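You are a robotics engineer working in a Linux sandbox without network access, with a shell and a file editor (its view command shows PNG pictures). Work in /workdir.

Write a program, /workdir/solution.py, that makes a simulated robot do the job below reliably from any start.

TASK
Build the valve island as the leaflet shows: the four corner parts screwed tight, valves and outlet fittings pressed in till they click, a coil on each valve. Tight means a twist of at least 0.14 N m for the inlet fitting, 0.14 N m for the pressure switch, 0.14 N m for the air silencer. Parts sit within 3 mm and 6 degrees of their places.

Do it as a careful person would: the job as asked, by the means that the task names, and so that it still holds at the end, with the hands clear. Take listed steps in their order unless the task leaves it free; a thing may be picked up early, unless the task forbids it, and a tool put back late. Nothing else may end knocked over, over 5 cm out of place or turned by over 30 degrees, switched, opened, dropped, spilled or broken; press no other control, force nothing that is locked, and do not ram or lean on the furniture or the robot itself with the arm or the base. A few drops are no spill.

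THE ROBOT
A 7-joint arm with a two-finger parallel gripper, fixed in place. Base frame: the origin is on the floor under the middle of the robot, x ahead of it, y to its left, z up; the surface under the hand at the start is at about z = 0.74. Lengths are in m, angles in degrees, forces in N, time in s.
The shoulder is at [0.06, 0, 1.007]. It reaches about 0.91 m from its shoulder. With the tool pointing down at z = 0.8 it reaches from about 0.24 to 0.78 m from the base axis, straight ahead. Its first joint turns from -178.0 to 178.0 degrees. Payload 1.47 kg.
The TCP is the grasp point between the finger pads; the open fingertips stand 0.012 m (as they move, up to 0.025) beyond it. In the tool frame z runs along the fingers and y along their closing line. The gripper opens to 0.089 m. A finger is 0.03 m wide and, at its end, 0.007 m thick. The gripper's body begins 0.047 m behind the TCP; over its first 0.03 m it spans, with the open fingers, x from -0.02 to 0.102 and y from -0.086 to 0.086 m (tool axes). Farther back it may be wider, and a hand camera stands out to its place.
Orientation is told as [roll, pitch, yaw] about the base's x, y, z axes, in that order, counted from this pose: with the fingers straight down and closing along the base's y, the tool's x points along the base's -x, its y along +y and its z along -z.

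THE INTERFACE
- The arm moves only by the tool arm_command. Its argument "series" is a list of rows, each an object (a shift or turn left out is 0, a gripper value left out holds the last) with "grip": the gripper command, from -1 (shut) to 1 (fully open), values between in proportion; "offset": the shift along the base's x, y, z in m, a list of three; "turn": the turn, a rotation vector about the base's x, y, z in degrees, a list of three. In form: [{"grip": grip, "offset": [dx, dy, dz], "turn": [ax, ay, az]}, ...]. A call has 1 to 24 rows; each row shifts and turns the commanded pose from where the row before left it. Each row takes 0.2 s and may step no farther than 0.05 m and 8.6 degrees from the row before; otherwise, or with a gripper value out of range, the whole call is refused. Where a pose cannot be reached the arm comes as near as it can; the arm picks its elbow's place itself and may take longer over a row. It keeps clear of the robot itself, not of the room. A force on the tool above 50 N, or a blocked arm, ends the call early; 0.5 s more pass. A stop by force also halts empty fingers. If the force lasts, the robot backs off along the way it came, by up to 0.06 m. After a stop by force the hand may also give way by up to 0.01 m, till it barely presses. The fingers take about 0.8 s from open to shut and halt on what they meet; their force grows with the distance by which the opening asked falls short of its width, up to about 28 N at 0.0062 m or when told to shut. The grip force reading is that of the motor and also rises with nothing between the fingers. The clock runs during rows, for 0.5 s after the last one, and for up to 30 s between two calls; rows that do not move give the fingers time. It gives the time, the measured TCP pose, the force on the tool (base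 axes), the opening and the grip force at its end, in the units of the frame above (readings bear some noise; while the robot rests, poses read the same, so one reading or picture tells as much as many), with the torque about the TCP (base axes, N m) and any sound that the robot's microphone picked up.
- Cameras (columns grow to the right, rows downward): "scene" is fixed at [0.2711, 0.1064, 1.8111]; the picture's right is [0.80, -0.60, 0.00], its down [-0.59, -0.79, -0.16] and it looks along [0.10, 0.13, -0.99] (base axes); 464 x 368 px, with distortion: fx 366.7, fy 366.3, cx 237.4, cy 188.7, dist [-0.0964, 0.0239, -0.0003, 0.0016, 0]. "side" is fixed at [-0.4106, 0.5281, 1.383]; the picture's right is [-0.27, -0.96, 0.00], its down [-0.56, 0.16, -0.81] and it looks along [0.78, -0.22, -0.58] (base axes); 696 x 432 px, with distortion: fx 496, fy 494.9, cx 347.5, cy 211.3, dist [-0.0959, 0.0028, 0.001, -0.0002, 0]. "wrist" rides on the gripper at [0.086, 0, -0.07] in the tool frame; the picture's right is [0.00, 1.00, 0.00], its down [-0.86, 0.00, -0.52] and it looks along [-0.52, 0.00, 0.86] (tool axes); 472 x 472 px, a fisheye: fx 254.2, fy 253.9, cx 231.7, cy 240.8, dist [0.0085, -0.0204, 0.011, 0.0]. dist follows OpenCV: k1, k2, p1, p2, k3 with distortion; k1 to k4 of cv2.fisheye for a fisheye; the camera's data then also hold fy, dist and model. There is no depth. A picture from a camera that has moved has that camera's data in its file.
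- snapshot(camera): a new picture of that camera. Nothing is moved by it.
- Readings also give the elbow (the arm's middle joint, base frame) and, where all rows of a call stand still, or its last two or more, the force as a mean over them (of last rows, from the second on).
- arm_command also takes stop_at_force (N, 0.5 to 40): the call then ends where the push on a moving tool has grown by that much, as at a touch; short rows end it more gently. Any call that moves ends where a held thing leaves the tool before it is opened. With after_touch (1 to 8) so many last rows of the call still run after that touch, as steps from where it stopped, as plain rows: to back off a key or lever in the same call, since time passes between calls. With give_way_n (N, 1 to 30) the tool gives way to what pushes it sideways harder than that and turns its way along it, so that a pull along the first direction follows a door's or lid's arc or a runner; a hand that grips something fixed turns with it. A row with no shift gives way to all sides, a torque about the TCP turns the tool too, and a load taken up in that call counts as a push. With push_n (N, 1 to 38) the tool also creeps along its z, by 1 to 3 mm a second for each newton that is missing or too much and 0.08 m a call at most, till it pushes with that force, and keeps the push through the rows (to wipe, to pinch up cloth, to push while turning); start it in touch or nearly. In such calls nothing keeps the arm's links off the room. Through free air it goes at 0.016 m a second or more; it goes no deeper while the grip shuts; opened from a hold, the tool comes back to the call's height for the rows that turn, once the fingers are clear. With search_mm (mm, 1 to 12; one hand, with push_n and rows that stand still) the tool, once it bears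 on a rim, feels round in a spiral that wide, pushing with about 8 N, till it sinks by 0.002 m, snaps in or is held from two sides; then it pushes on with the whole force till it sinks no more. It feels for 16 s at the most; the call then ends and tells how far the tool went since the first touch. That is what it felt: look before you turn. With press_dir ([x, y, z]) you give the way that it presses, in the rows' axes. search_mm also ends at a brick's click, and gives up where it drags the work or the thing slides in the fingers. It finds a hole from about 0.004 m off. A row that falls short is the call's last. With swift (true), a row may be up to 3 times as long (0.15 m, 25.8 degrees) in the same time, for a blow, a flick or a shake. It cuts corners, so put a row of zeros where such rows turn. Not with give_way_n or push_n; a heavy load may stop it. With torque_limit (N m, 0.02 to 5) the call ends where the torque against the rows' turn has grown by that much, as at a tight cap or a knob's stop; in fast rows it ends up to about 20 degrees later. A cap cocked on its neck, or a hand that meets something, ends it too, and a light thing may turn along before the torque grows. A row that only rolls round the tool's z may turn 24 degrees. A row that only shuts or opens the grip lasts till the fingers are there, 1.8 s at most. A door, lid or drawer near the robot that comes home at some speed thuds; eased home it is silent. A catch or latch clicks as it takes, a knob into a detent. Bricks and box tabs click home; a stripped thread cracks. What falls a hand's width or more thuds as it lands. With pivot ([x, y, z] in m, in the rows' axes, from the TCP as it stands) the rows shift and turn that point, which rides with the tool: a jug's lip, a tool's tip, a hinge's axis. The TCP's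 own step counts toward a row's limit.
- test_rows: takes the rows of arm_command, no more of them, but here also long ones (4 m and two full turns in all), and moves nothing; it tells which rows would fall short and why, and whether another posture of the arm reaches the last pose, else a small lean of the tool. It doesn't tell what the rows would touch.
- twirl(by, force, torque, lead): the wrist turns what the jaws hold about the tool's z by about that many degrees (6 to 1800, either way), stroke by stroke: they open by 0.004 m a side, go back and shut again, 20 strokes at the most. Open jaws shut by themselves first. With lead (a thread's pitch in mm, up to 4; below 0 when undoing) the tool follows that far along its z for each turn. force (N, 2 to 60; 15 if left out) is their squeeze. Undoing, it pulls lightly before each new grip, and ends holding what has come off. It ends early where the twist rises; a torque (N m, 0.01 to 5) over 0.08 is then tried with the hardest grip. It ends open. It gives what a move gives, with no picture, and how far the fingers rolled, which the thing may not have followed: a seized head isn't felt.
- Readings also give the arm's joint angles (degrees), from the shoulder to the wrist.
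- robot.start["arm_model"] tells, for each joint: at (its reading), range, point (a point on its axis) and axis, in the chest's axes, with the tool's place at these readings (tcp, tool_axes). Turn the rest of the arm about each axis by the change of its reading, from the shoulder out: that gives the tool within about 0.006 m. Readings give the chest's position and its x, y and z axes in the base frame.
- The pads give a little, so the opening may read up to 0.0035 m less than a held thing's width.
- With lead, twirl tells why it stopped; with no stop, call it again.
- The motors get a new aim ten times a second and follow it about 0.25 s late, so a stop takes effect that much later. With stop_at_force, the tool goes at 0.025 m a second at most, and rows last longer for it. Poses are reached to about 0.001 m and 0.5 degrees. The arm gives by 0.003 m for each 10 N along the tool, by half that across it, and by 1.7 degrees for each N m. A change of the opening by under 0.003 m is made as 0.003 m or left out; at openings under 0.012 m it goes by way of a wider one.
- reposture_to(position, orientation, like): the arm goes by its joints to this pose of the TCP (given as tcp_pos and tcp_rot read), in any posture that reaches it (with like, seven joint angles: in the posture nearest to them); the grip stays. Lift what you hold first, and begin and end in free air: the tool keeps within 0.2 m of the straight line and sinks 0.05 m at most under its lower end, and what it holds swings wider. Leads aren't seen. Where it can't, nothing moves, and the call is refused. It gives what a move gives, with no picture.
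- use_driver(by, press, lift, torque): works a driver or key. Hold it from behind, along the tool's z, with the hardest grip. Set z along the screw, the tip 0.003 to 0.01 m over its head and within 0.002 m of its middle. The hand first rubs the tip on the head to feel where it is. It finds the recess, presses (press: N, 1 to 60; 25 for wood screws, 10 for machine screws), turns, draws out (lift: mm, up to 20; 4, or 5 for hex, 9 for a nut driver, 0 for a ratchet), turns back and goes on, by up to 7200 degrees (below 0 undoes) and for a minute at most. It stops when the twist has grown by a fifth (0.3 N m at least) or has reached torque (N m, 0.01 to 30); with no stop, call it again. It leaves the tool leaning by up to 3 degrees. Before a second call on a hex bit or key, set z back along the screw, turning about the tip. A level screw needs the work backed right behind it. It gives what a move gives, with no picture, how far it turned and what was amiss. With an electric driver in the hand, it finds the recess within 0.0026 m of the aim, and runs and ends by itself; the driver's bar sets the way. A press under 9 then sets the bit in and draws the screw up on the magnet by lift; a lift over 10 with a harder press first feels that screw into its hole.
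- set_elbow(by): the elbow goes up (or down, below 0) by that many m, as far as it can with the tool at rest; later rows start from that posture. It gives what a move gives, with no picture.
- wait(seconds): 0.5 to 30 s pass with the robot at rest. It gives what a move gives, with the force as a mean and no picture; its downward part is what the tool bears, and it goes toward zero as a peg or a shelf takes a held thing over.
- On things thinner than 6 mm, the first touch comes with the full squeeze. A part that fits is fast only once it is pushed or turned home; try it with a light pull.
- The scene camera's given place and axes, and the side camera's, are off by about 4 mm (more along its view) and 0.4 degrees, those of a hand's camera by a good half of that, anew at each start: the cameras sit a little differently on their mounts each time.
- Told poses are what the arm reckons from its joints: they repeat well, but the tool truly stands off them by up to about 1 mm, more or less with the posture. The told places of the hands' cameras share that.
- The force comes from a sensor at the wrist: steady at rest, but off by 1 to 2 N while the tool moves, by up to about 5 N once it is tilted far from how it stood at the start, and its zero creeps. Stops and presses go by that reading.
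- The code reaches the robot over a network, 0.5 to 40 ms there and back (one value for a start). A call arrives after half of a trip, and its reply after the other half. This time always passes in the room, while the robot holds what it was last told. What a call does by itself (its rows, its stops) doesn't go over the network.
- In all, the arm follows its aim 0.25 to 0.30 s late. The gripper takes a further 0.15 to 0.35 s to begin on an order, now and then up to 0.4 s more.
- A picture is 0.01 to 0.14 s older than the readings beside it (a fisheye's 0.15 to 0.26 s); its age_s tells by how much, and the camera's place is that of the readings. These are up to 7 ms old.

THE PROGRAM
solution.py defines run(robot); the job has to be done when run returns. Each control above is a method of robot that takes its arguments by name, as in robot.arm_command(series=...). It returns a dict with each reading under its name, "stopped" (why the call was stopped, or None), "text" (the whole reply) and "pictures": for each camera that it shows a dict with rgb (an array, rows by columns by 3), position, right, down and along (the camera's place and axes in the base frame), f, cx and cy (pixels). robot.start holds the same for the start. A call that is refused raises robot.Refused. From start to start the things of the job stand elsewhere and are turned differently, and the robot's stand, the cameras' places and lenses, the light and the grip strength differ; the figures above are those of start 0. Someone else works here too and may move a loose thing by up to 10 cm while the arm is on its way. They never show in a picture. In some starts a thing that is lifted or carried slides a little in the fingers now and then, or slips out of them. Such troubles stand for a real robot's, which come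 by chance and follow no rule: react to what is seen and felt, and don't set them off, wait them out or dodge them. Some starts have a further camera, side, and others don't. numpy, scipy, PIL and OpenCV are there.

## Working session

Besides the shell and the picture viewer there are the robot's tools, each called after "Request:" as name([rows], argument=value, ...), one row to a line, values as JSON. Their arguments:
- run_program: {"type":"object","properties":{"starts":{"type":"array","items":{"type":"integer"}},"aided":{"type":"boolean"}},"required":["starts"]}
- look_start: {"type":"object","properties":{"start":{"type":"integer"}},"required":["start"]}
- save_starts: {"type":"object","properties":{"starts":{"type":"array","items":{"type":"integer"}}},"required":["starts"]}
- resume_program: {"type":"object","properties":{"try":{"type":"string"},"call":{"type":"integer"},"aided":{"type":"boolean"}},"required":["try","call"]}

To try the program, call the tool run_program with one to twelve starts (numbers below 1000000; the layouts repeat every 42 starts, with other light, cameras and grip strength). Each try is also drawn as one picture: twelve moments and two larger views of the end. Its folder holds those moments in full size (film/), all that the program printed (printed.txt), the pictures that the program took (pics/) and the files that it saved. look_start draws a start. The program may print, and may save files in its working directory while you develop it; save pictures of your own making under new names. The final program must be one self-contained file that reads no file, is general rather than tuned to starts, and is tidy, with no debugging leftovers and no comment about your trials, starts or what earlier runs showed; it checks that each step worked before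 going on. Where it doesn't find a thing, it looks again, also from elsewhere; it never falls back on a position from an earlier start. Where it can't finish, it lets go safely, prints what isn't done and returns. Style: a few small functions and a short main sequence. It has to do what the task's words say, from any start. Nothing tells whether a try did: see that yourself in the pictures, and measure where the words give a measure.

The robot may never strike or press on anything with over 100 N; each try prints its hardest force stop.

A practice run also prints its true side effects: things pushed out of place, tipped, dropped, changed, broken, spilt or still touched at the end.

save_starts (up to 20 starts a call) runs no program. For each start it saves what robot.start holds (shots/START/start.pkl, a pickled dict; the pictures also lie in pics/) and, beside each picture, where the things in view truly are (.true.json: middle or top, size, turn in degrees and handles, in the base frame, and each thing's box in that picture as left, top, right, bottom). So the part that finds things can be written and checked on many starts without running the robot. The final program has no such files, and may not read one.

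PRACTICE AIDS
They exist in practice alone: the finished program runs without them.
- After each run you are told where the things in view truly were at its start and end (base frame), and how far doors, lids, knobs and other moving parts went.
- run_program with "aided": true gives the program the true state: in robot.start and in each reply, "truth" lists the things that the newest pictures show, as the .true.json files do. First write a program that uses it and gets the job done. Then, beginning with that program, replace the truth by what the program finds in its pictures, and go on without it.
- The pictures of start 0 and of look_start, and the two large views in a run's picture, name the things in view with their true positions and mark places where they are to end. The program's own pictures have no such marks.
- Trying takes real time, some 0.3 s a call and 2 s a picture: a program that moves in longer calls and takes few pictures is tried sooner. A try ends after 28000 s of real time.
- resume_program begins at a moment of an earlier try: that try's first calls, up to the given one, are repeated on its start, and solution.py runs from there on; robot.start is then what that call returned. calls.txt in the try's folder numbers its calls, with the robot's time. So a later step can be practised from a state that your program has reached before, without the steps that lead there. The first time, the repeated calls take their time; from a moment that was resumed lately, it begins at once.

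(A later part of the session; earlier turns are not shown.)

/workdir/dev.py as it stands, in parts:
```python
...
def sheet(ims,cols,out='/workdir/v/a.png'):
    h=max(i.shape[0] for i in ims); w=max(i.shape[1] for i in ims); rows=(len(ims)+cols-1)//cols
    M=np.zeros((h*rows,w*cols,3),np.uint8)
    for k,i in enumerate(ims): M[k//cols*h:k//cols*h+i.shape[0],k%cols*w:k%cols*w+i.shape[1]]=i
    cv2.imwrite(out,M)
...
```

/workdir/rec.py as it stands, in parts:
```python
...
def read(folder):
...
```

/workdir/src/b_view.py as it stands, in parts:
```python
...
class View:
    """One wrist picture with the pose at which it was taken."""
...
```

```bash
cd /workdir; cat src/c_find.py
```

```text
# ---------------------------------------------------------------- finding the parts

PIXELS = np.dstack(np.meshgrid(np.arange(472), np.arange(386)))
SUNK = 9
KEY_COLOURS = {"silencer": ["bronze", "brass"], "inlet": ["purple"], "switch": ["teal"], "orange fitting": ["orange"],
               "blue fitting": ["blue"], "green valve": ["green"], "red valve": ["red"], "white valve": ["black", "yellow"],
               "coil": ["black"]}
IMPORTANCE = np.array([{"yellow": 6, "copper": 2, "purple": 2, "steel": 0.6}.get(name, 1) for name in NAMES])


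def likeness(rgb):
    """From 0 to 255: how well each pixel suits each of the COLOURS, compared with the one that it suits best."""
    light, scores = np.log(rgb + 0.05).astype(np.float32), []
    for wanted, (shade, hue) in zip(np.log(PALETTE + 0.05), SHADING):
        tint = wanted - wanted.mean() + [1e-6, 0, -1e-6]
        axes = np.array([np.full(3, 1 / 3), unit(tint), unit(np.cross(tint, [1, 1, 1]))])
        axes /= np.array([[shade], [hue + 0.22 * np.linalg.norm(tint)], [hue]])
        error = light @ axes.T.astype(np.float32) - (axes @ wanted).astype(np.float32)
        scores.append(float(np.log(abs(np.linalg.det(axes)))) - 0.5 * np.einsum("...k,...k", error, error))
    scores = np.array(scores, np.float32)
    scores[PLATE], scores[STEEL] = scores[NEUTRAL].max(0), scores[[STEEL, SHADE]].max(0)
    return (255 * np.exp(np.maximum(scores - np.maximum(scores.max(0), -3), -9))).astype(np.uint8)


def find_table(views, middle):
    """The rectangle round all that has the table's colour."""
    points, votes = middle * [1, 1, 0] + grid(spread(800, 8), spread(800, 8), [TABLE]), 0
    for view in views:
        pixels = view.project(points)
        near = view.shows(pixels) & (np.linalg.norm(points - view.eye, axis=1) < 700)
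        votes = votes + near * (likeness(view.sample(pixels))[NAMES.index("table")] - 100.0)
    mask = cv2.morphologyEx((votes > 0).reshape(200, 200).astype(np.uint8), cv2.MORPH_OPEN, np.ones((3, 3)))
    _, labels, stats, _ = cv2.connectedComponentsWithStats(mask)
    largest = labels.ravel() == 1 + stats[1:, cv2.CC_STAT_AREA].argmax()
    (x, y), (a, b), yaw = cv2.minAreaRect(points[largest, :2].astype(np.float32))
    return Thing("table", pose([x, y, TABLE], about(Z, yaw)), Shape(("table", -20, 0, (a / 2 - 4, b / 2 - 4)), step=40))


class Backdrop:
    """What a view would show of the known things alone: their distance and colour at each pixel."""

    def __init__(self, view, things):
        self.view, self.things = view, things
        self.rays, self.likeness = view.rays(PIXELS).astype(np.float32), likeness(view.rgb[:386] / view.camera.white)
        self.depth, self.colour = np.where(view.shows(PIXELS), np.inf, 0), np.zeros(PIXELS.shape[:2], np.uint8)
        for thing in (view.hand, *things):
            self.add(thing)
        self.depth[np.isinf(self.depth)] = 0

    def add(self, thing):
        pixels = self.view.project(apply(thing.T, thing.shape.hull))
        (u0, v0), (u1, v1) = np.clip([pixels.min(0) - 2, pixels.max(0) + 3], 0, PIXELS[-1, -1] + 1).astype(int)
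        for v in range(v0, v1, 48):
            for u in range(u0, u1, 48):
                tile = np.s_[v:min(v + 48, v1), u:min(u + 48, u1)]
                depth, _, colour = (a.reshape(self.depth[tile].shape) for a in cast([thing], self.view.eye, self.rays[tile].reshape(-1, 3)))
                nearer = depth < self.depth[tile]
                self.depth[tile][nearer] = 0 if thing.kind in ("hand", "leaflet", "aside") else depth[nearer]
                self.colour[tile][nearer] = colour[nearer]

    def gain(self, colour, v, u):
        """From -1 to 1: how much better the colour numbers explain the pixels than the known things do."""
        suited = self.likeness[colour, v, u] / 255
        return suited - np.maximum(self.likeness[self.colour[v, u], v, u] / 255, 0.5 - suited)

    def sights(self, poses, shape):
        toward = np.einsum("ni,nij->nj", self.view.eye - spot(poses, shape.middle), poses[:, :3, :3])
        return (toward @ SIGHTS.T).argmax(1)

    def evidence(self, poses, shape):
        """For each pose of a shape: the area for it less the area against it, the area that can tell, and the share in sight."""
        local, colour, area = (table[self.sights(poses, shape)] for table in shape.skin)
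        points, colour = apply(poses, local), shape.lit(poses, local, colour)
        u, v = np.moveaxis(self.view.project(points).round().astype(int).clip(0, PIXELS[-1, -1]), -1, 0)
        shown = np.linalg.norm(points - self.view.eye, axis=-1) < self.depth[v, u] + 1
        weight = shown * area[:, None] * IMPORTANCE[colour]
        telling = colour != self.colour[v, u]
        return np.array([np.sum(self.gain(colour, v, u) * weight, 1), np.sum(weight * telling, 1), shown.mean(1)])

    def blobs(self, colour):
        """Rays to unexplained spots of a colour that are about as large as a part."""
        mask = (self.gain(NAMES.index(colour), PIXELS[..., 1], PIXELS[..., 0]) > 0.5) & (self.depth > 0) & (self.depth < 450)
        mask = cv2.morphologyEx(mask.astype(np.uint8), cv2.MORPH_OPEN, np.ones((2, 2)))
        _, labels, stats, centres = cv2.connectedComponentsWithStats(mask)
        areas = np.bincount(labels.ravel(), (self.depth.ravel() / self.view.camera.focal[0]) ** 2)
        least = 12 if colour == "yellow" else 45
        return self.view.rays(centres[1:][(areas[1:] > least) & (areas[1:] < 4000)])


@lru_cache(None)
def postures(kind):
    """Turns in which a part may be found; first those in which it rests on a flat top."""
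    yaws = about(Z, np.arange(0, 360, 15))[:, None]
    if "valve" in kind:
        resting = yaws @ turn([[0, 0, 0], [90, 0, 0], [-90, 0, 0], [0, 90, 0], [0, -90, 0]])
        return resting.reshape(-1, 3, 3), (yaws @ swing(directions(50)[10:], Z)).reshape(-1, 3, 3)
    return np.vstack([yaws[:, 0] @ about(Y, 90), about(Y, [0, 180])]), (yaws @ about(Y, [30, 60, 120])).reshape(-1, 3, 3)


def guesses(kind, colour, eye, ray):
    """Poses that would show a part's colour along a ray: the resting ones and the leaning ones."""
    shape, found = SHAPES[kind], []
    for turns, levels in zip(postures(kind), ([0, 16 - SUNK, 16, 27 - SUNK, 27, 60.5], [0])):
        points, colours, _ = (table[(-ray @ turns @ SIGHTS.T).argmax(1)] for table in shape.skin)
        share = (colours == NAMES.index(colour))[..., None] + 1e-6
        anchor = (turns @ (np.sum(points * share, 1) / share.sum(1))[..., None])[..., 0]
        height = TABLE + np.c_[levels] - (turns[:, 2] @ shape.hull.T).min(1) + anchor[:, 2]
        found.append(pose(eye + ray * ((height - eye[2]) / ray[2])[..., None] - anchor, turns).reshape(-1, 4, 4))
    return found


def hovering(poses, shape, ground):
    """How far poses are from resting on the ground; upright parts may also sit in a hole."""
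    gap = ground.gap(apply(poses, shape.hull[::5]))
    in_hole = (poses[:, 2, 2] > 0.98) & (poses[:, 2, 3] > TABLE + 4) & (gap < -SUNK / 2)
    return np.abs(gap + SUNK * in_hole)


def quality_of(part, backdrops):
    gain, area, share = sum(backdrop.evidence(part.T[None], part.shape) for backdrop in backdrops)[:, 0]
    return min(1, gain / (area + 50)) * min(1, share / 0.6)


def settle(kind, resting, leaning, backdrops, ground):
    """The part in that pose near the given ones which explains the pictures best, and its score."""
    shape = SHAPES[kind]
    centre = shape.middle

    def score(poses):
        gain = sum(backdrop.evidence(poses, shape)[0] for backdrop in backdrops) / len(backdrops)
        return gain - 20 * np.clip(hovering(poses, shape, ground) - 1, 0, None)

    off = hovering(resting, shape, ground)
    poses, scores = climb(score, resting[off <= max(2, off.min())], (3, 3, 0, 0, 0, 8), centre, keep=6, rounds=5, tries=20)
    if quality_of(Thing(kind, poses[0]), backdrops) > 0.2:
        others, gains = climb(score, np.vstack([poses[:2], leaning]), (3, 3, 3, 10, 10, 10), centre, keep=6, rounds=7)
        if gains[0] > 1.1 * scores[0] + 15:
            poses, scores = others, gains
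    return Thing(kind, poses[0]), scores[0]


def showing(backdrops, point, most=4):
    """The backdrops that give the best sight of a point."""
    found = []
    for backdrop in backdrops:
        u, v = backdrop.view.project(point).round().astype(int).clip(0, PIXELS[-1, -1])
        distance = np.linalg.norm(point - backdrop.view.eye)
        if backdrop.depth[v, u] > distance - 15:
            found.append((distance, backdrop))
    return [backdrop for _, backdrop in sorted(found, key=lambda pair: pair[0])[:most]]


def candidates(kind, backdrops, ground):
    """Parts of a kind that might explain the unexplained spots, each with its score and the backdrops that show it."""
    found, tried = [], []
    for backdrop in backdrops:
        eye = backdrop.view.eye
        for colour in KEY_COLOURS[kind]:
            for ray in backdrop.blobs(colour):
                if not tried or np.isinf(cast(tried, eye, ray[None])[0][0]):
                    near = showing(backdrops, eye + ray * (TABLE + 25 - eye[2]) / ray[2]) or [backdrop]
                    part, score = settle(kind, *guesses(kind, colour, eye, ray), near, ground)
                    quality = quality_of(part, near)
                    tried += [part] if quality > 0.5 else []
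                    found += [(score * quality, part, near)] if quality > 0.25 else []
    return found


def find_parts(wanted, backdrops, ground, table, others, expected=None):
    """Finds as many of the wanted kinds (a list with repeats) as the backdrops leave unexplained."""
    def rank(option):
        return -option[0] * (2 if expected is not None and np.linalg.norm(option[1].middle - expected) < 15 else 1)

    wanted, found = list(wanted), []
    options = [option for kind in sorted(set(wanted)) for option in candidates(kind, backdrops, ground)]
    for _, part, near in sorted(options, key=rank):
        on_table = (np.abs(spot(np.linalg.inv(table.T), part.middle)) < table.shape.half[0])[:2].all()
        if part.kind in wanted and on_table and quality_of(part, near) > 0.25 and all(overlap(part, o) < 0.2 for o in others + found):
            part.quality = quality_of(part, near)  #DEV
            refine(part, [backdrop.view for backdrop in near], [*backdrops[0].things, *found], ground)
            found.append(part)
            wanted.remove(part.kind)
            for backdrop in backdrops if wanted else []:
                backdrop.add(part)
    return found


def overlap(part, other):
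    """The share of a part's outside that lies within another part."""
    offsets = np.abs(apply(np.linalg.inv(other.T) @ part.T, part.shape.hull)[:, None] - other.shape.centre)
    return (offsets < other.shape.half).all(2).any(1).mean()


def at_rest(part, ground):
    """The nearest pose in which the part rests squarely on the ground or in a hole."""
    up = part.T[2, :3]
    rests = np.vstack([X, -X, Y, -Y, Z] if part.family == "valve" else [unit(up * [1, 1, 0]), Z, -Z])
    centre = part.shape.middle
    T = nudged(part.T, np.zeros(6), centre)
    T[:3, :3] = swing(T[:3, :3] @ rests[(rests @ up).argmax()], Z) @ T[:3, :3]
    T[:3, 3] += spot(part.T, centre) - spot(T, centre)
    gap = ground.gap(apply(T, part.shape.hull))
    T[2, 3] -= gap + (SUNK if T[2, 2] > 0.99 and T[2, 3] - gap > TABLE + SUNK and gap < -SUNK / 2 and part.kind != "coil" else 0)
    return T


def refine(part, views, others, ground):
    """Fits a part to its edges, at rest unless leaning suits them clearly better. Gives the share of edges found."""
    resting, leaning = Thing(part.kind, at_rest(part, ground)), Thing(part.kind, part.T)
    square = fit(resting, views, others, (4, 4, 0.3, 0.3, 0.3, 10), (4, 2, 1.5))
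    free = fit(leaning, views, others, (4, 4, 3, 8, 8, 10), (4, 2, 1.5))
    part.T = (leaning if free > 1.15 * square + 0.03 else resting).T
    if part.kind == "coil" and part.T[2, 2] < 0:
        part.T = part.T @ pose(22 * Z, about(X, 180))
    part.info = (square, free)  #DEV
    return max(square, free)
```

```bash
cd /workdir; tail -n 62 runs/013_start5/log.txt | cut -c1-200; ls runs/013_start5 runs/013_start5/pics | head -30; wc -l main.py; cat /tmp/top.txt | sed -n 20,60p
```

```text
[159 276]   in hand free 0.95 [-0.88 -0.04  1.41] [-0.  -1.6 -0. ]
[160 278]   steer [1.   0.39 0.25] [-0.17  0.17 -0.15]
[161 279]   steer [-0.1  -0.51  0.25] [-0.01  0.02  0.14]
[162 280]   steer [-0.9   0.19 -0.65] [-0.01  0.02  0.14]
[165 284]   touch (0, 0) h 6.56 off [0.2  0.26] F [-1.4 -0.5 -0.6] 
[166 286]   eased h 6.56 off [0.24 0.33] F [-2.3 -0.6 -1. ] 
[168 290]   press 15 h 0.16 off [-0.53  0.29] F [-0.4 -1.1 -1.1] 
[169 292]   eased h 0.16 off [-0.63  0.39] F [ 0.  -0.7 -0.8] 
[171 296]   press 28 h 0.06 off [-1.03  0.55] F [  6.5 -10.7 -21.9] 
[172 298]   eased h 0.06 off [-1.06  0.54] F [  4.4  -6.7 -20.4] 
[174 303]   press 36 h -6.04 off [-1.98  0.06] F [  8.  -14.5 -35.2] : snap
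[178 308]   manifold 0.83 [ 0.03 -0.18 -0.16] yaw 0.06
[178 308]   seated 0.56 [ 0.03 -0.01  1.15]
[178 308] MOUNT green valve [-63, 0, -9] real 285
[178 308]  plan green valve [136. 646. 773.] cost 0.0 True 34 [ 83. 650. 798. 141.  -0.  -0.] -> False
[182 315]   seen green valve [136.1 645.5 747. ] up 1.0 moved 0.6 q 0.73 [0.63 0.63]
[185 322]   steer [0.01 0.44 0.39] [ 0.02 -0.05 -0.09]
[186 323]   steer [-0.19  0.14 -0.01] [ 0.09 -0.12 -0.09]
[188 325]   grip 22.1 for 22.0 short 0 F [-0.3  -0.52  0.2 ]
[189 325]   held off [-0.    0.24  0.  ]
[192 331]   manifold 0.92 [0.06 0.8  0.21] yaw 0.03
[195 335]   manifold 0.9 [ 0.08 -0.49 -0.13] yaw -0.03
[195 335]   in hand tight 0.52 [-0.14 -0.01 -0.09] [ 0.   0.1 -0. ]
[195 335]   in hand free 0.54 [-0.47 -0.08  0.56] [ 0.   0.3 -0.1]
[196 336]   steer [-0.31 -0.17 -0.05] [ 0.05 -0.04 -0.15]
[199 340]   touch (0, 0) h 8.95 off [-0.06 -0.02] F [ 0.4 -0.2 -1.4] 
[202 343]   steer [-0.05  0.3  -0.45] [ 0.05 -0.04  0.05]
[203 344]   steer [-0.05  0.1   0.35] [ 0.05 -0.04 -0.05]
[204 345]   steer [ 0.85 -0.6  -0.05] [ 0.05 -0.04 -0.05]
[207 349]   touch (0.9, 0) h 9.05 off [ 0.23 -0.02] F [ 0.3 -0.1 -1.2] 
[210 351]   steer [-0.17  0.06  0.25] [ 0.05 -0.04  0.05]
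[213 355]   touch (-0.9, 0) h 8.65 off [-0.34 -0.3 ] F [-0.1 -0.1 -1.1] 
[216 358]   steer [-0.14  0.18  0.55] [ 0.05 -0.04 -0.05]
[217 359]   steer [ 0.36  0.08 -0.15] [ 0.05 -0.04 -0.05]
[218 360]   steer [-0.14 -0.62 -0.05] [-0.3   0.32 -0.05]
[221 364]   touch (0, 0.9) h 8.95 off [-1.11  0.13] F [ 0.1 -0.7 -0.7] 
[224 366]   steer [-0.08  0.49  0.35] [ 0.05 -0.04  0.45]
[225 367]   steer [-0.38 -0.01 -0.15] [ 0.05 -0.04 -0.05]
[228 371]   touch (0, -0.9) h 8.35 off [ 0.52 -0.07] F [ 0.2  1.6 -1.1] 
[231 373]   steer [-0.3   0.27  0.25] [-0.09  0.24  0.25]
[232 374]   steer [ 0.5  -0.33 -0.15] [-0.09  0.25 -0.25]
[233 376]   steer [-0.3   0.37  0.05] [ 0.33 -0.04  0.25]
[236 380]   touch (1.8, 0) h 8.25 off [ 1.53 -0.73] F [-0.6  0.1 -0.4] 
[239 382]   steer [0.57 0.29 0.85] [-0.38 -0.03 -0.25]
[240 383]   steer [-0.23 -0.01 -0.55] [0.26 0.03 0.25]
[241 384]   steer [-0.13  0.09  0.55] [-0.03 -0.39 -0.25]
[244 388]   touch (-1.8, 0) h 8.35 off [-1.62  0.1 ] F [ 0.9 -0.1 -1.5] 
[247 391]   steer [-0.13  0.65  0.05] [-0.16  0.32  0.25]
[248 392]   steer [-0.03 -0.85  0.05] [ 0.26  0.03 -0.35]
[249 393]   steer [0.37 0.15 0.75] [-0.1  -0.32  0.15]
[252 397]   touch (1, 1) h 9.15 off [1.82 1.63] F [ 0.1 -0.2 -0.9] 
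[255 399]   steer [-0.2  -0.05 -0.05] [0.26 0.03 0.15]
[258 403]   touch (-1, 1) h 9.05 off [-1.58  0.28] F [ 0.1 -1.3 -1. ] 
[261 406]   steer [ 0.07  0.52 -0.15] [-0.16  0.32 -0.35]
[262 407]   steer [-0.13  0.52 -0.25] [-0.1  -0.32  0.15]
[263 408]   steer [-0.13 -0.88  0.55] [0.26 0.03 0.15]
[266 412]   touch (1, -1) h 8.85 off [ 1.17 -0.56] F [-0.   1.  -0.7] 
[269 414]   steer [ 0.2  -0.38  0.55] [-0.16  0.32  0.15]
[270 415]   steer [-0.7   0.22  0.15] [-0.1  -0.32 -0.35]
[271 416]   steer [ 0.5   0.02 -0.35] [0.26 0.03 0.15]
[274 420]   touch (-1, -1) h 9.25 off [ 0.18 -1.04] F [-0.  1. -1.] 
[276 421] TROUBLE the green valve did not go in
runs/013_start5:
calls.txt
film
film.png
log.pkl
log.txt
pics
printed.txt
solution.py

runs/013_start5/pics:
000_scene.json
000_scene.png
000_side.json
000_side.png
000_wrist.json
000_wrist.png
005_wrist.json
005_wrist.png
007_wrist.json
007_wrist.png
010_wrist.json
010_wrist.png
012_wrist.json
012_wrist.png
014_wrist.json
014_wrist.png
017_wrist.json
017_wrist.png
019_wrist.json
1439 main.py
```

```bash
cd /workdir; cat > t4.py <<'EOF'
from dev import *
L=read('runs/013_start5'); n=0
for name,kw,r in L[1:]:
    if name=='note': continue
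    n+=1
    if n in (168,167,170,173,198,199,227,228): print(n,name,{k:v for k,v in kw.items() if k!='series'},len(kw.get('series',[])),'\n',r['text'][:900],'\n')
EOF
python3 t4.py; python3 -c "
import cv2,numpy as np
ims=[cv2.resize(cv2.imread(f'/workdir/runs/013_start5/pics/{n:03d}_wrist.png')[150:386,118:354],None,fx=2.5,fy=2.5,interpolation=cv2.INTER_CUBIC) for n in (195,200)]
cv2.imwrite('/workdir/v/a.png',np.hstack(ims))"
```

```text
167 arm_command {'stop_at_force': 15} 16 
 t: 289.3
tcp_pos: [0.4922, 0.366, 0.7987]
tcp_rot: [-0.1, 1.4, -16.1]
contact_force: [0.3, -1.8, 1.9]
mean force: [-1.75, -5.73, 14.47]
ft_torque: [0.03, -0.12, -0.01]
width: 0.0139
gripper_force: 27.4
joint angles: [19.6, 33.2, 23.1, 103.3, -15.4, 47.7, -114.0]
elbow: [0.242, 0.0869, 1.2261]
joints allow a turn about the tool's z of: [330.0, -80.0]
chest position: [-0.0, -0.0, 1.0071]
chest axes: [[1.0, 0.0, 0.0], [0.0, 1.0, 0.0], [0.0, 0.0, 1.0]]
stopped in row 16: the force on the tool changed by as much as was asked; the commanded pose now lies on the row's line, as far along as the tool got 

168 arm_command {} 3 
 t: 290.4
tcp_pos: [0.4924, 0.3661, 0.7987]
tcp_rot: [-0.1, 1.4, -16.1]
contact_force: [-0.3, -1.3, 1.0]
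mean force: [-0.19, -1.62, 1.28]
ft_torque: [0.05, -0.07, -0.01]
width: 0.0139
gripper_force: 27.9
joint angles: [19.6, 33.2, 23.1, 103.2, -15.4, 47.6, -114.0]
elbow: [0.242, 0.0869, 1.2261]
joints allow a turn about the tool's z of: [330.0, -80.0]
chest position: [-0.0, -0.0, 1.0071]
chest axes: [[1.0, 0.0, 0.0], [0.0, 1.0, 0.0], [0.0, 0.0, 1.0]] 

170 arm_command {'stop_at_force': 28} 14 
 t: 295.1
tcp_pos: [0.4929, 0.3663, 0.7986]
tcp_rot: [-0.2, 1.3, -16.1]
contact_force: [-9.1, -9.0, 22.4]
mean force: [-9.04, -9.06, 22.31]
ft_torque: [-0.18, 0.17, -0.01]
width: 0.0139
gripper_force: 28.3
joint angles: [19.7, 33.5, 23.1, 102.9, -15.6, 47.8, -113.9]
elbow: [0.2429, 0.0869, 1.2249]
joints allow a turn about the tool's z of: [330.0, -80.0]
chest position: [-0.0005, -0.0004, 1.0071]
chest axes: [[1.0, 0.0, 0.0006], [0.0, 1.0, 0.0005], [-0.0006, -0.0005, 1.0]] 

173 arm_command {'stop_at_force': 36} 17 
 t: 301.4
tcp_pos: [0.4932, 0.3655, 0.7925]
tcp_rot: [0.1, 0.8, -16.1]
contact_force: [-11.6, -12.3, 35.5]
mean force: [-11.52, -12.44, 35.48]
ft_torque: [-0.26, 0.09, -0.02]
width: 0.0139
gripper_force: 28.1
joint angles: [19.8, 33.8, 22.7, 103.6, -16.3, 46.4, -113.3]
elbow: [0.244, 0.0879, 1.2238]
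joints allow a turn about the tool's z of: [330.0, -80.0]
chest position: [-0.0007, -0.0006, 1.007]
chest axes: [[1.0, 0.0, 0.0008], [0.0, 1.0, 0.0007], [-0.0008, -0.0007, 1.0]]
heard: snap 

198 arm_command {'stop_at_force': 4} 15 
 t: 339.2
tcp_pos: [0.3672, 0.4208, 0.8178]
tcp_rot: [0.1, 0.1, -135.7]
contact_force: [-0.3, -0.1, 1.0]
ft_torque: [0.07, -0.08, -0.07]
width: 0.0221
gripper_force: 27.7
joint angles: [50.1, 21.1, 4.0, 115.9, -2.3, 43.0, 11.1]
elbow: [0.156, 0.121, 1.2619]
joints allow a turn about the tool's z of: [200.0, -220.0]
chest position: [0.0, -0.0002, 1.0069]
chest axes: [[1.0, 0.0, 0.0], [0.0, 1.0, 0.0], [0.0, 0.0, 1.0]]
stopped in row 7: the force on the tool changed by as much as was asked; the commanded pose now lies on the row's line, as far along as the tool got 

199 arm_command {} 3 
 t: 340.3
tcp_pos: [0.3672, 0.4208, 0.8178]
tcp_rot: [0.1, 0.1, -135.6]
contact_force: [-0.2, 0.2, 1.2]
mean force: [-0.22, 0.04, 1.03]
ft_torque: [0.07, -0.09, -0.07]
width: 0.0221
gripper_force: 27.7
joint angles: [50.1, 21.0, 4.0, 115.9, -2.2, 43.0, 11.1]
elbow: [0.156, 0.121, 1.2619]
joints allow a turn about the tool's z of: [200.0, -220.0]
chest position: [0.0, -0.0002, 1.0069]
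chest axes: [[1.0, 0.0, 0.0], [0.0, 1.0, 0.0], [0.0, 0.0, 1.0]] 

227 arm_command {'stop_at_force': 4} 15 
 t: 370.0
tcp_pos: [0.3671, 0.4213, 0.8172]
tcp_rot: [0.5, 0.5, -135.8]
contact_force: [0.6, -0.8, 0.6]
ft_torque: [0.09, -0.08, -0.06]
width: 0.0221
gripper_force: 27.6
joint angles: [50.3, 21.0, 4.0, 116.2, -2.9, 42.5, 12.0]
elbow: [0.1562, 0.121, 1.2621]
joints allow a turn about the tool's z of: [200.0, -220.0]
chest position: [0.0, -0.0002, 1.0069]
chest axes: [[1.0, 0.0, 0.0], [0.0, 1.0, 0.0], [0.0, 0.0, 1.0]]
stopped in row 7: the force on the tool changed by as much as was asked; the commanded pose now lies on the row's line, as far along as the tool got 

228 arm_command {} 3 
 t: 371.1
tcp_pos: [0.367, 0.4214, 0.8172]
tcp_rot: [0.6, 0.4, -135.9]
contact_force: [1.8, -2.1, 0.6]
mean force: [1.1, -1.43, 0.61]
ft_torque: [-0.02, -0.12, -0.05]
width: 0.0221
gripper_force: 27.7
joint angles: [50.4, 21.0, 3.9, 116.1, -3.1, 42.6, 12.3]
elbow: [0.1551, 0.1211, 1.2621]
joints allow a turn about the tool's z of: [200.0, -220.0]
chest position: [0.0, -0.0002, 1.0069]
chest axes: [[1.0, 0.0, 0.0], [0.0, 1.0, 0.0], [0.0, 0.0, 1.0]] 
[ WARN:0@0.015] global loadsave.cpp:275 findDecoder imread_('/workdir/runs/013_start5/pics/195_wrist.png'): can't open/read file: check file path/integrity
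Traceback (most recent call last):
  File "<string>", line 3, in <module>
    ims=[cv2.resize(cv2.imread(f'/workdir/runs/013_start5/pics/{n:03d}_wrist.png')[150:386,118:354],None,fx=2.5,fy=2.5,interpolation=cv2.INTER_CUBIC) for n in (195,200)]
                    ~~~~~~~~~~~~~~~~~~~~~~~~~~~~~~~~~~~~~~~~~~~~~~~~~~~~~~~~~~~~~~^^^^^^^^^^^^^^^^^
TypeError: 'NoneType' object is not subscriptable
```

View /workdir/v/a.png

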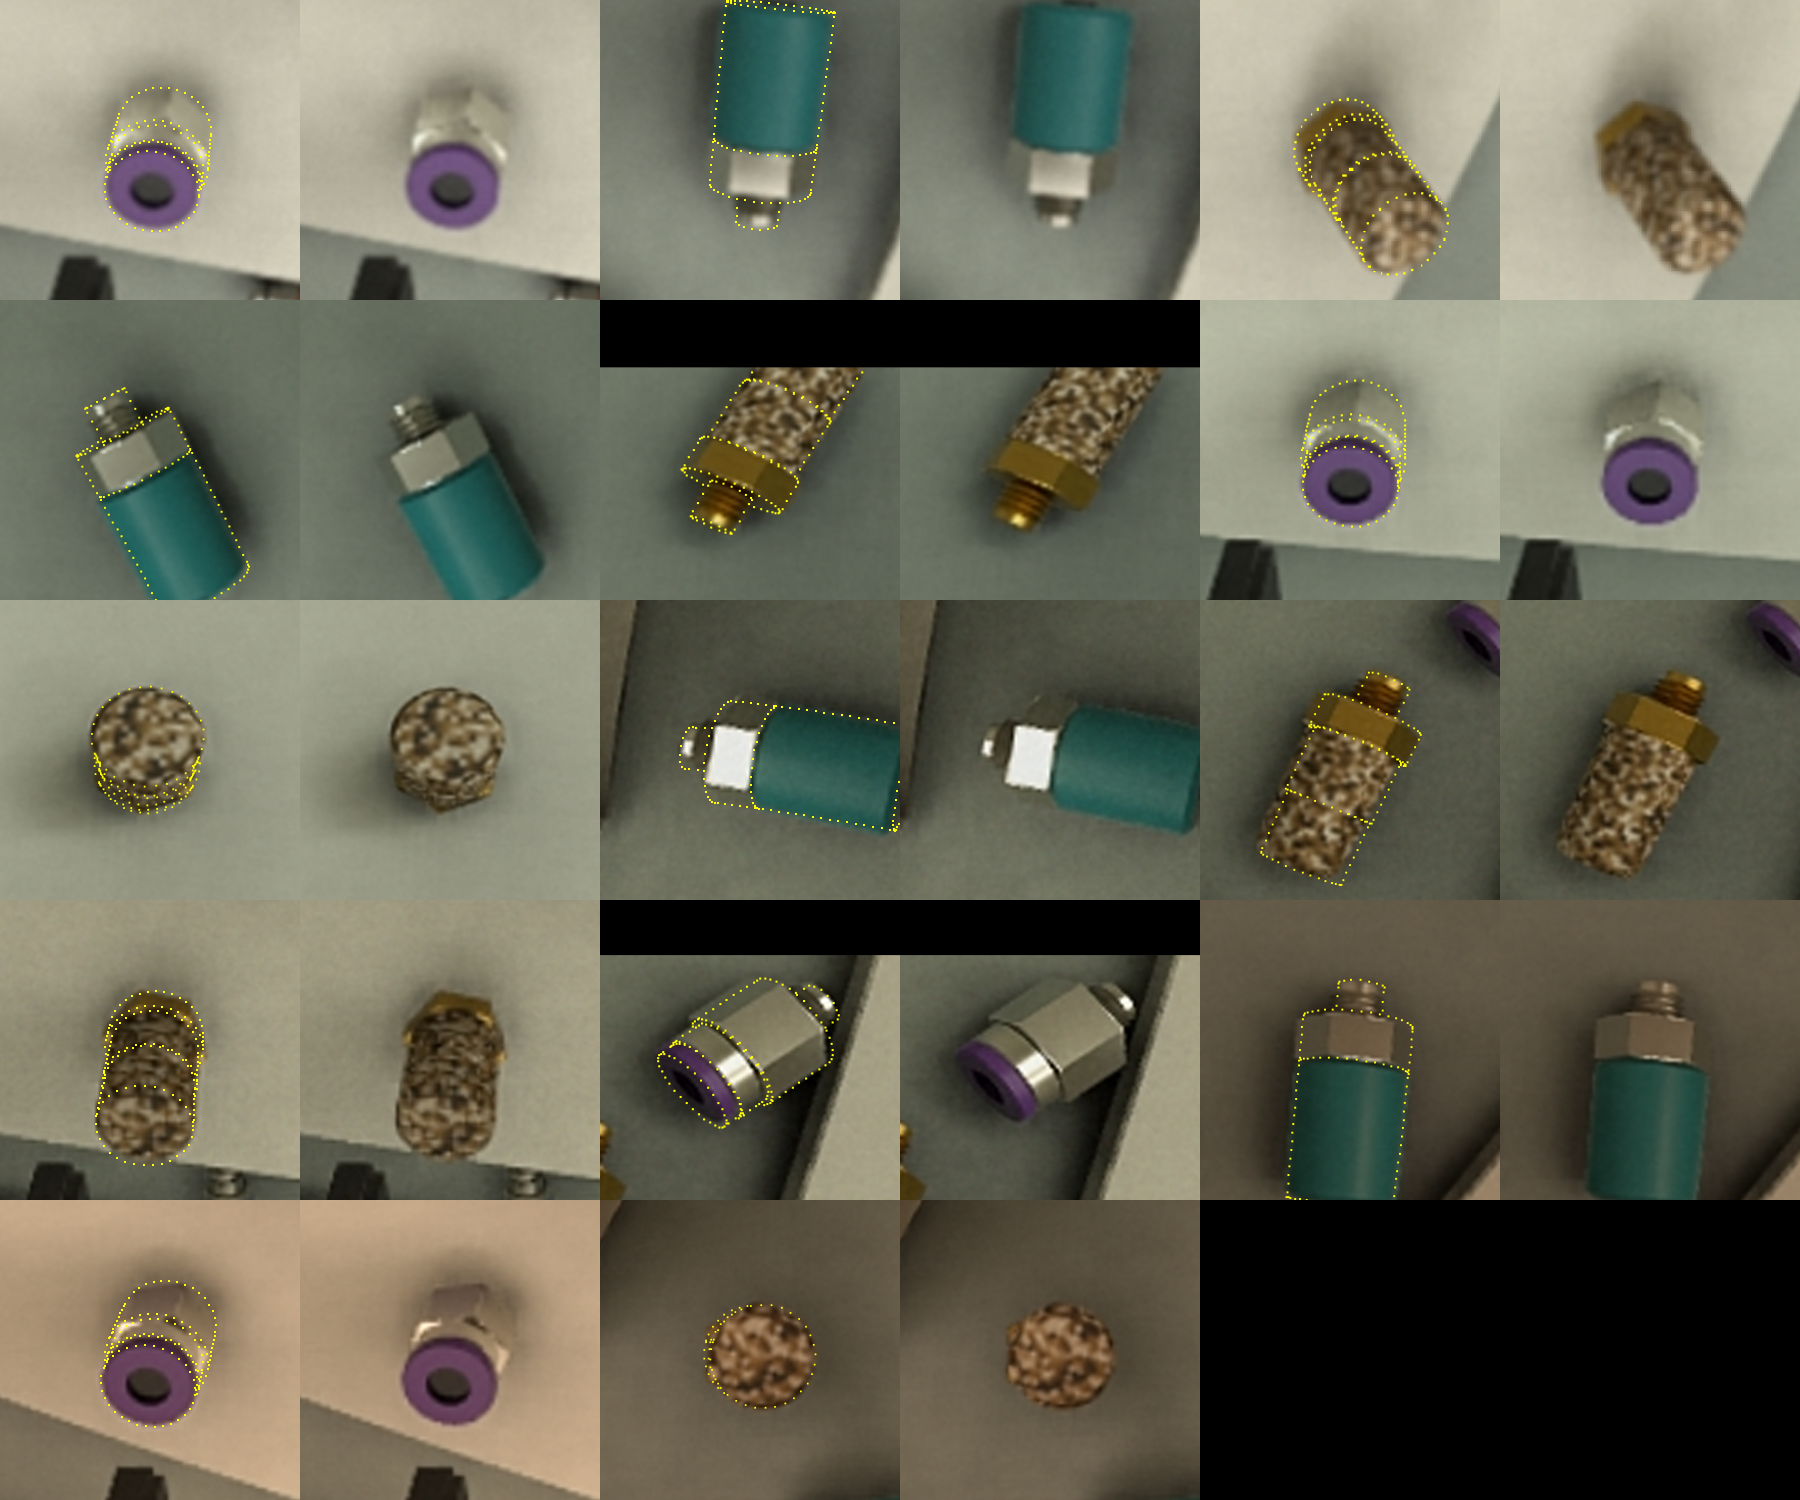

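```bash
cd /workdir; cat >> dev.py <<'EOF'
def calls(folder):
    """number -> (name, kw, reply); notes list"""
    L=read(folder); C={0:L[0]}; notes=[]; n=0
    for name,kw,r in L[1:]:
        if name=='note': notes.append(r)
        elif 'refused' not in r: n+=1; C[n]=(name,kw,r)
    return C,notes
def cell_at(notes,n,C=None):
    c=pickle.loads([x for x in notes if x[0]=='cell' and x[1]<=n][-1][2]); return c
def view_at(C,n,cam):
    k=n
    while 'tcp_pos' not in C[k][2]: k-=1
    return View(cam,C[k][2],C[n][2]['pictures']['wrist'])
def zoom(C,n,box=(118,150,354,386),k=2.5):
    i=C[n][2]['pictures']['wrist']['rgb'][box[1]:box[3],box[0]:box[2],::-1]
    i=cv2.resize(i,None,fx=k,fy=k,interpolation=cv2.INTER_CUBIC).copy(); cv2.putText(i,str(n),(4,16),0,.55,(0,255,255),1); return i
EOF
python3 -c "
from dev import *
C,N=calls('runs/013_start5')
sheet([zoom(C,n,(118,100,354,336),3) for n in (195,200)],2)"
```

```text
(no output)
```

View /workdir/v/a.png

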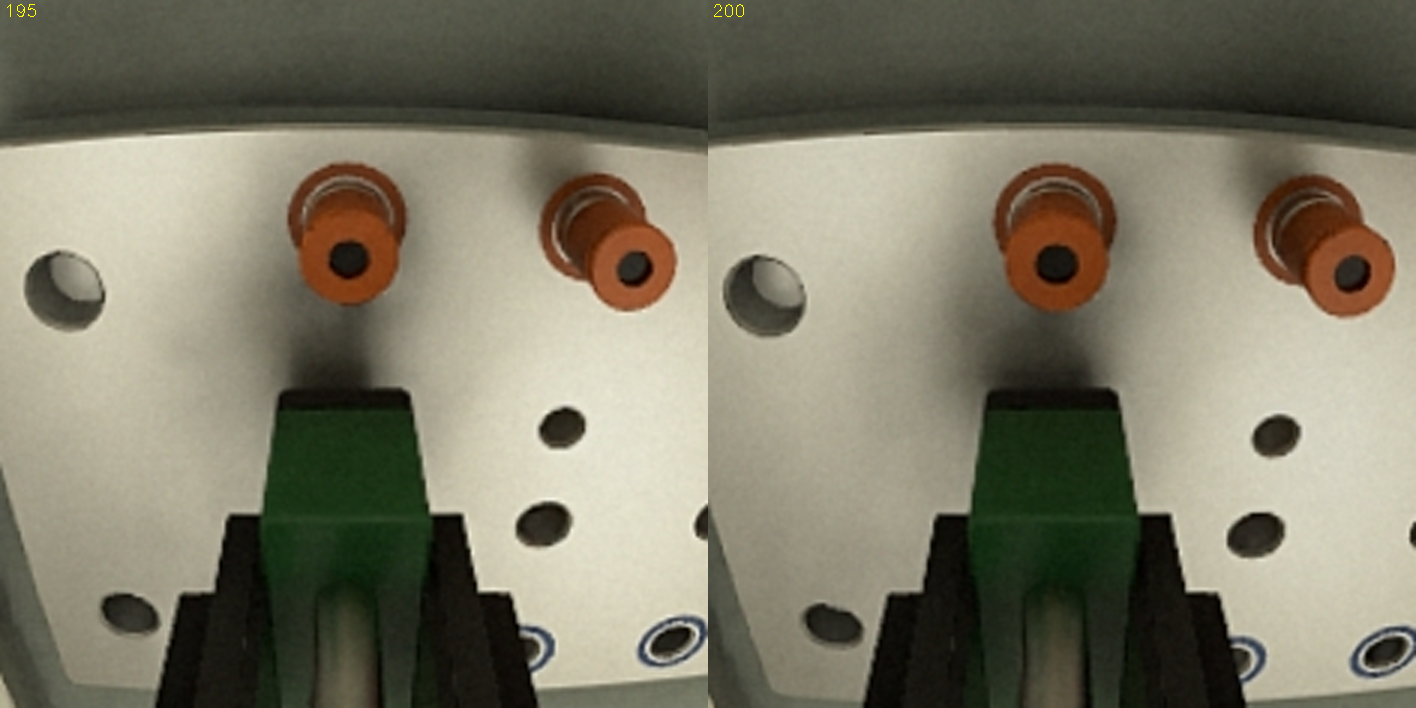

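```bash
cd /workdir; python3 -c "
from dev import *
C,N=calls('runs/013_start1')
sn=[n for n in C if C[n][0]=='snapshot' and n>310]
print(sn)
sheet([zoom(C,n,(118,60,354,386),1.7) for n in (316,320,332,344,396,400,411,423,427,435) if n in sn],5)
print(C[438][2]['text'],C[437][2]['text'], [r for r in C[438][1]['series']][:7])"
```

```text
[314, 316, 318, 320, 328, 332, 342, 344, 346, 348, 350, 352, 359, 362, 365, 372, 392, 394, 396, 398, 400, 408, 411, 421, 423, 425, 427, 435]
t: 735.1
tcp_pos: [0.5272, 0.2466, 0.8076]
tcp_rot: [-0.3, -0.3, -98.2]
contact_force: [1.1, -0.1, 0.2]
ft_torque: [0.02, 0.15, 0.0]
width: 0.0
gripper_force: 2.2
joint angles: [10.2, 24.8, 18.8, 113.7, -11.5, 43.7, -46.0]
elbow: [0.222, 0.0459, 1.252]
joints allow a turn about the tool's z of: [270.0, -160.0]
chest position: [0.0, 0.0001, 1.0071]
chest axes: [[1.0, 0.0, 0.0], [0.0, 1.0, 0.0], [0.0, 0.0, 1.0]]
stopped in row 6: the held thing left the tool; the commanded pose is now the measured one t: 733.4
tcp_pos: [0.5244, 0.2494, 0.8091]
tcp_rot: [-0.2, -0.4, -139.2]
contact_force: [1.0, -0.2, -1.1]
ft_torque: [0.04, 0.15, -0.01]
width: 0.0539
gripper_force: 27.5
joint angles: [16.9, 23.7, 12.0, 114.1, -6.9, 43.3, -7.8]
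elbow: [0.2142, 0.058, 1.2548]
joints allow a turn about the tool's z of: [220.0, -200.0]
chest position: [0.0, 0.0001, 1.0071]
chest axes: [[1.0, 0.0, 0.0], [0.0, 1.0, 0.0], [0.0, 0.0, 1.0]] [{'offset': [0.00035685571721887755, -0.0004627492184241078, -0.0003296810577803626], 'turn': [0.0, 0.0, 7.923095488970424]}, {'offset': [0.00035639781212967134, -0.00046323160090369696, -0.0003296810577803626], 'turn': [0.0, 0.0, 7.923095488970351]}, {'offset': [0.0003559392783615749, -0.0004637135353524684, -0.0003296810577804763], 'turn': [0.0, 0.0, 7.923095488970399]}, {'offset': [0.00035548011634750767, -0.00046419502097148777, -0.0003296810577803626], 'turn': [0.0, 0.0, 7.9230954889704]}, {'offset': [0.0003550203265199343, -0.00046467605696307143, -0.0003296810577803626], 'turn': [0.0, 0.0, 7.923095488970399]}, {'offset': [0.00035455990931370707, -0.0004651566425291378, -0.0003296810577803626], 'turn': [0.0, 0.0, 7.923095488970343]}, {'offset': [0.00035409886516367807, -0.0004656367768723442, -0.0003296810577803626], 'turn': [0.0, 0.0, 7.923095488970416]}]
```

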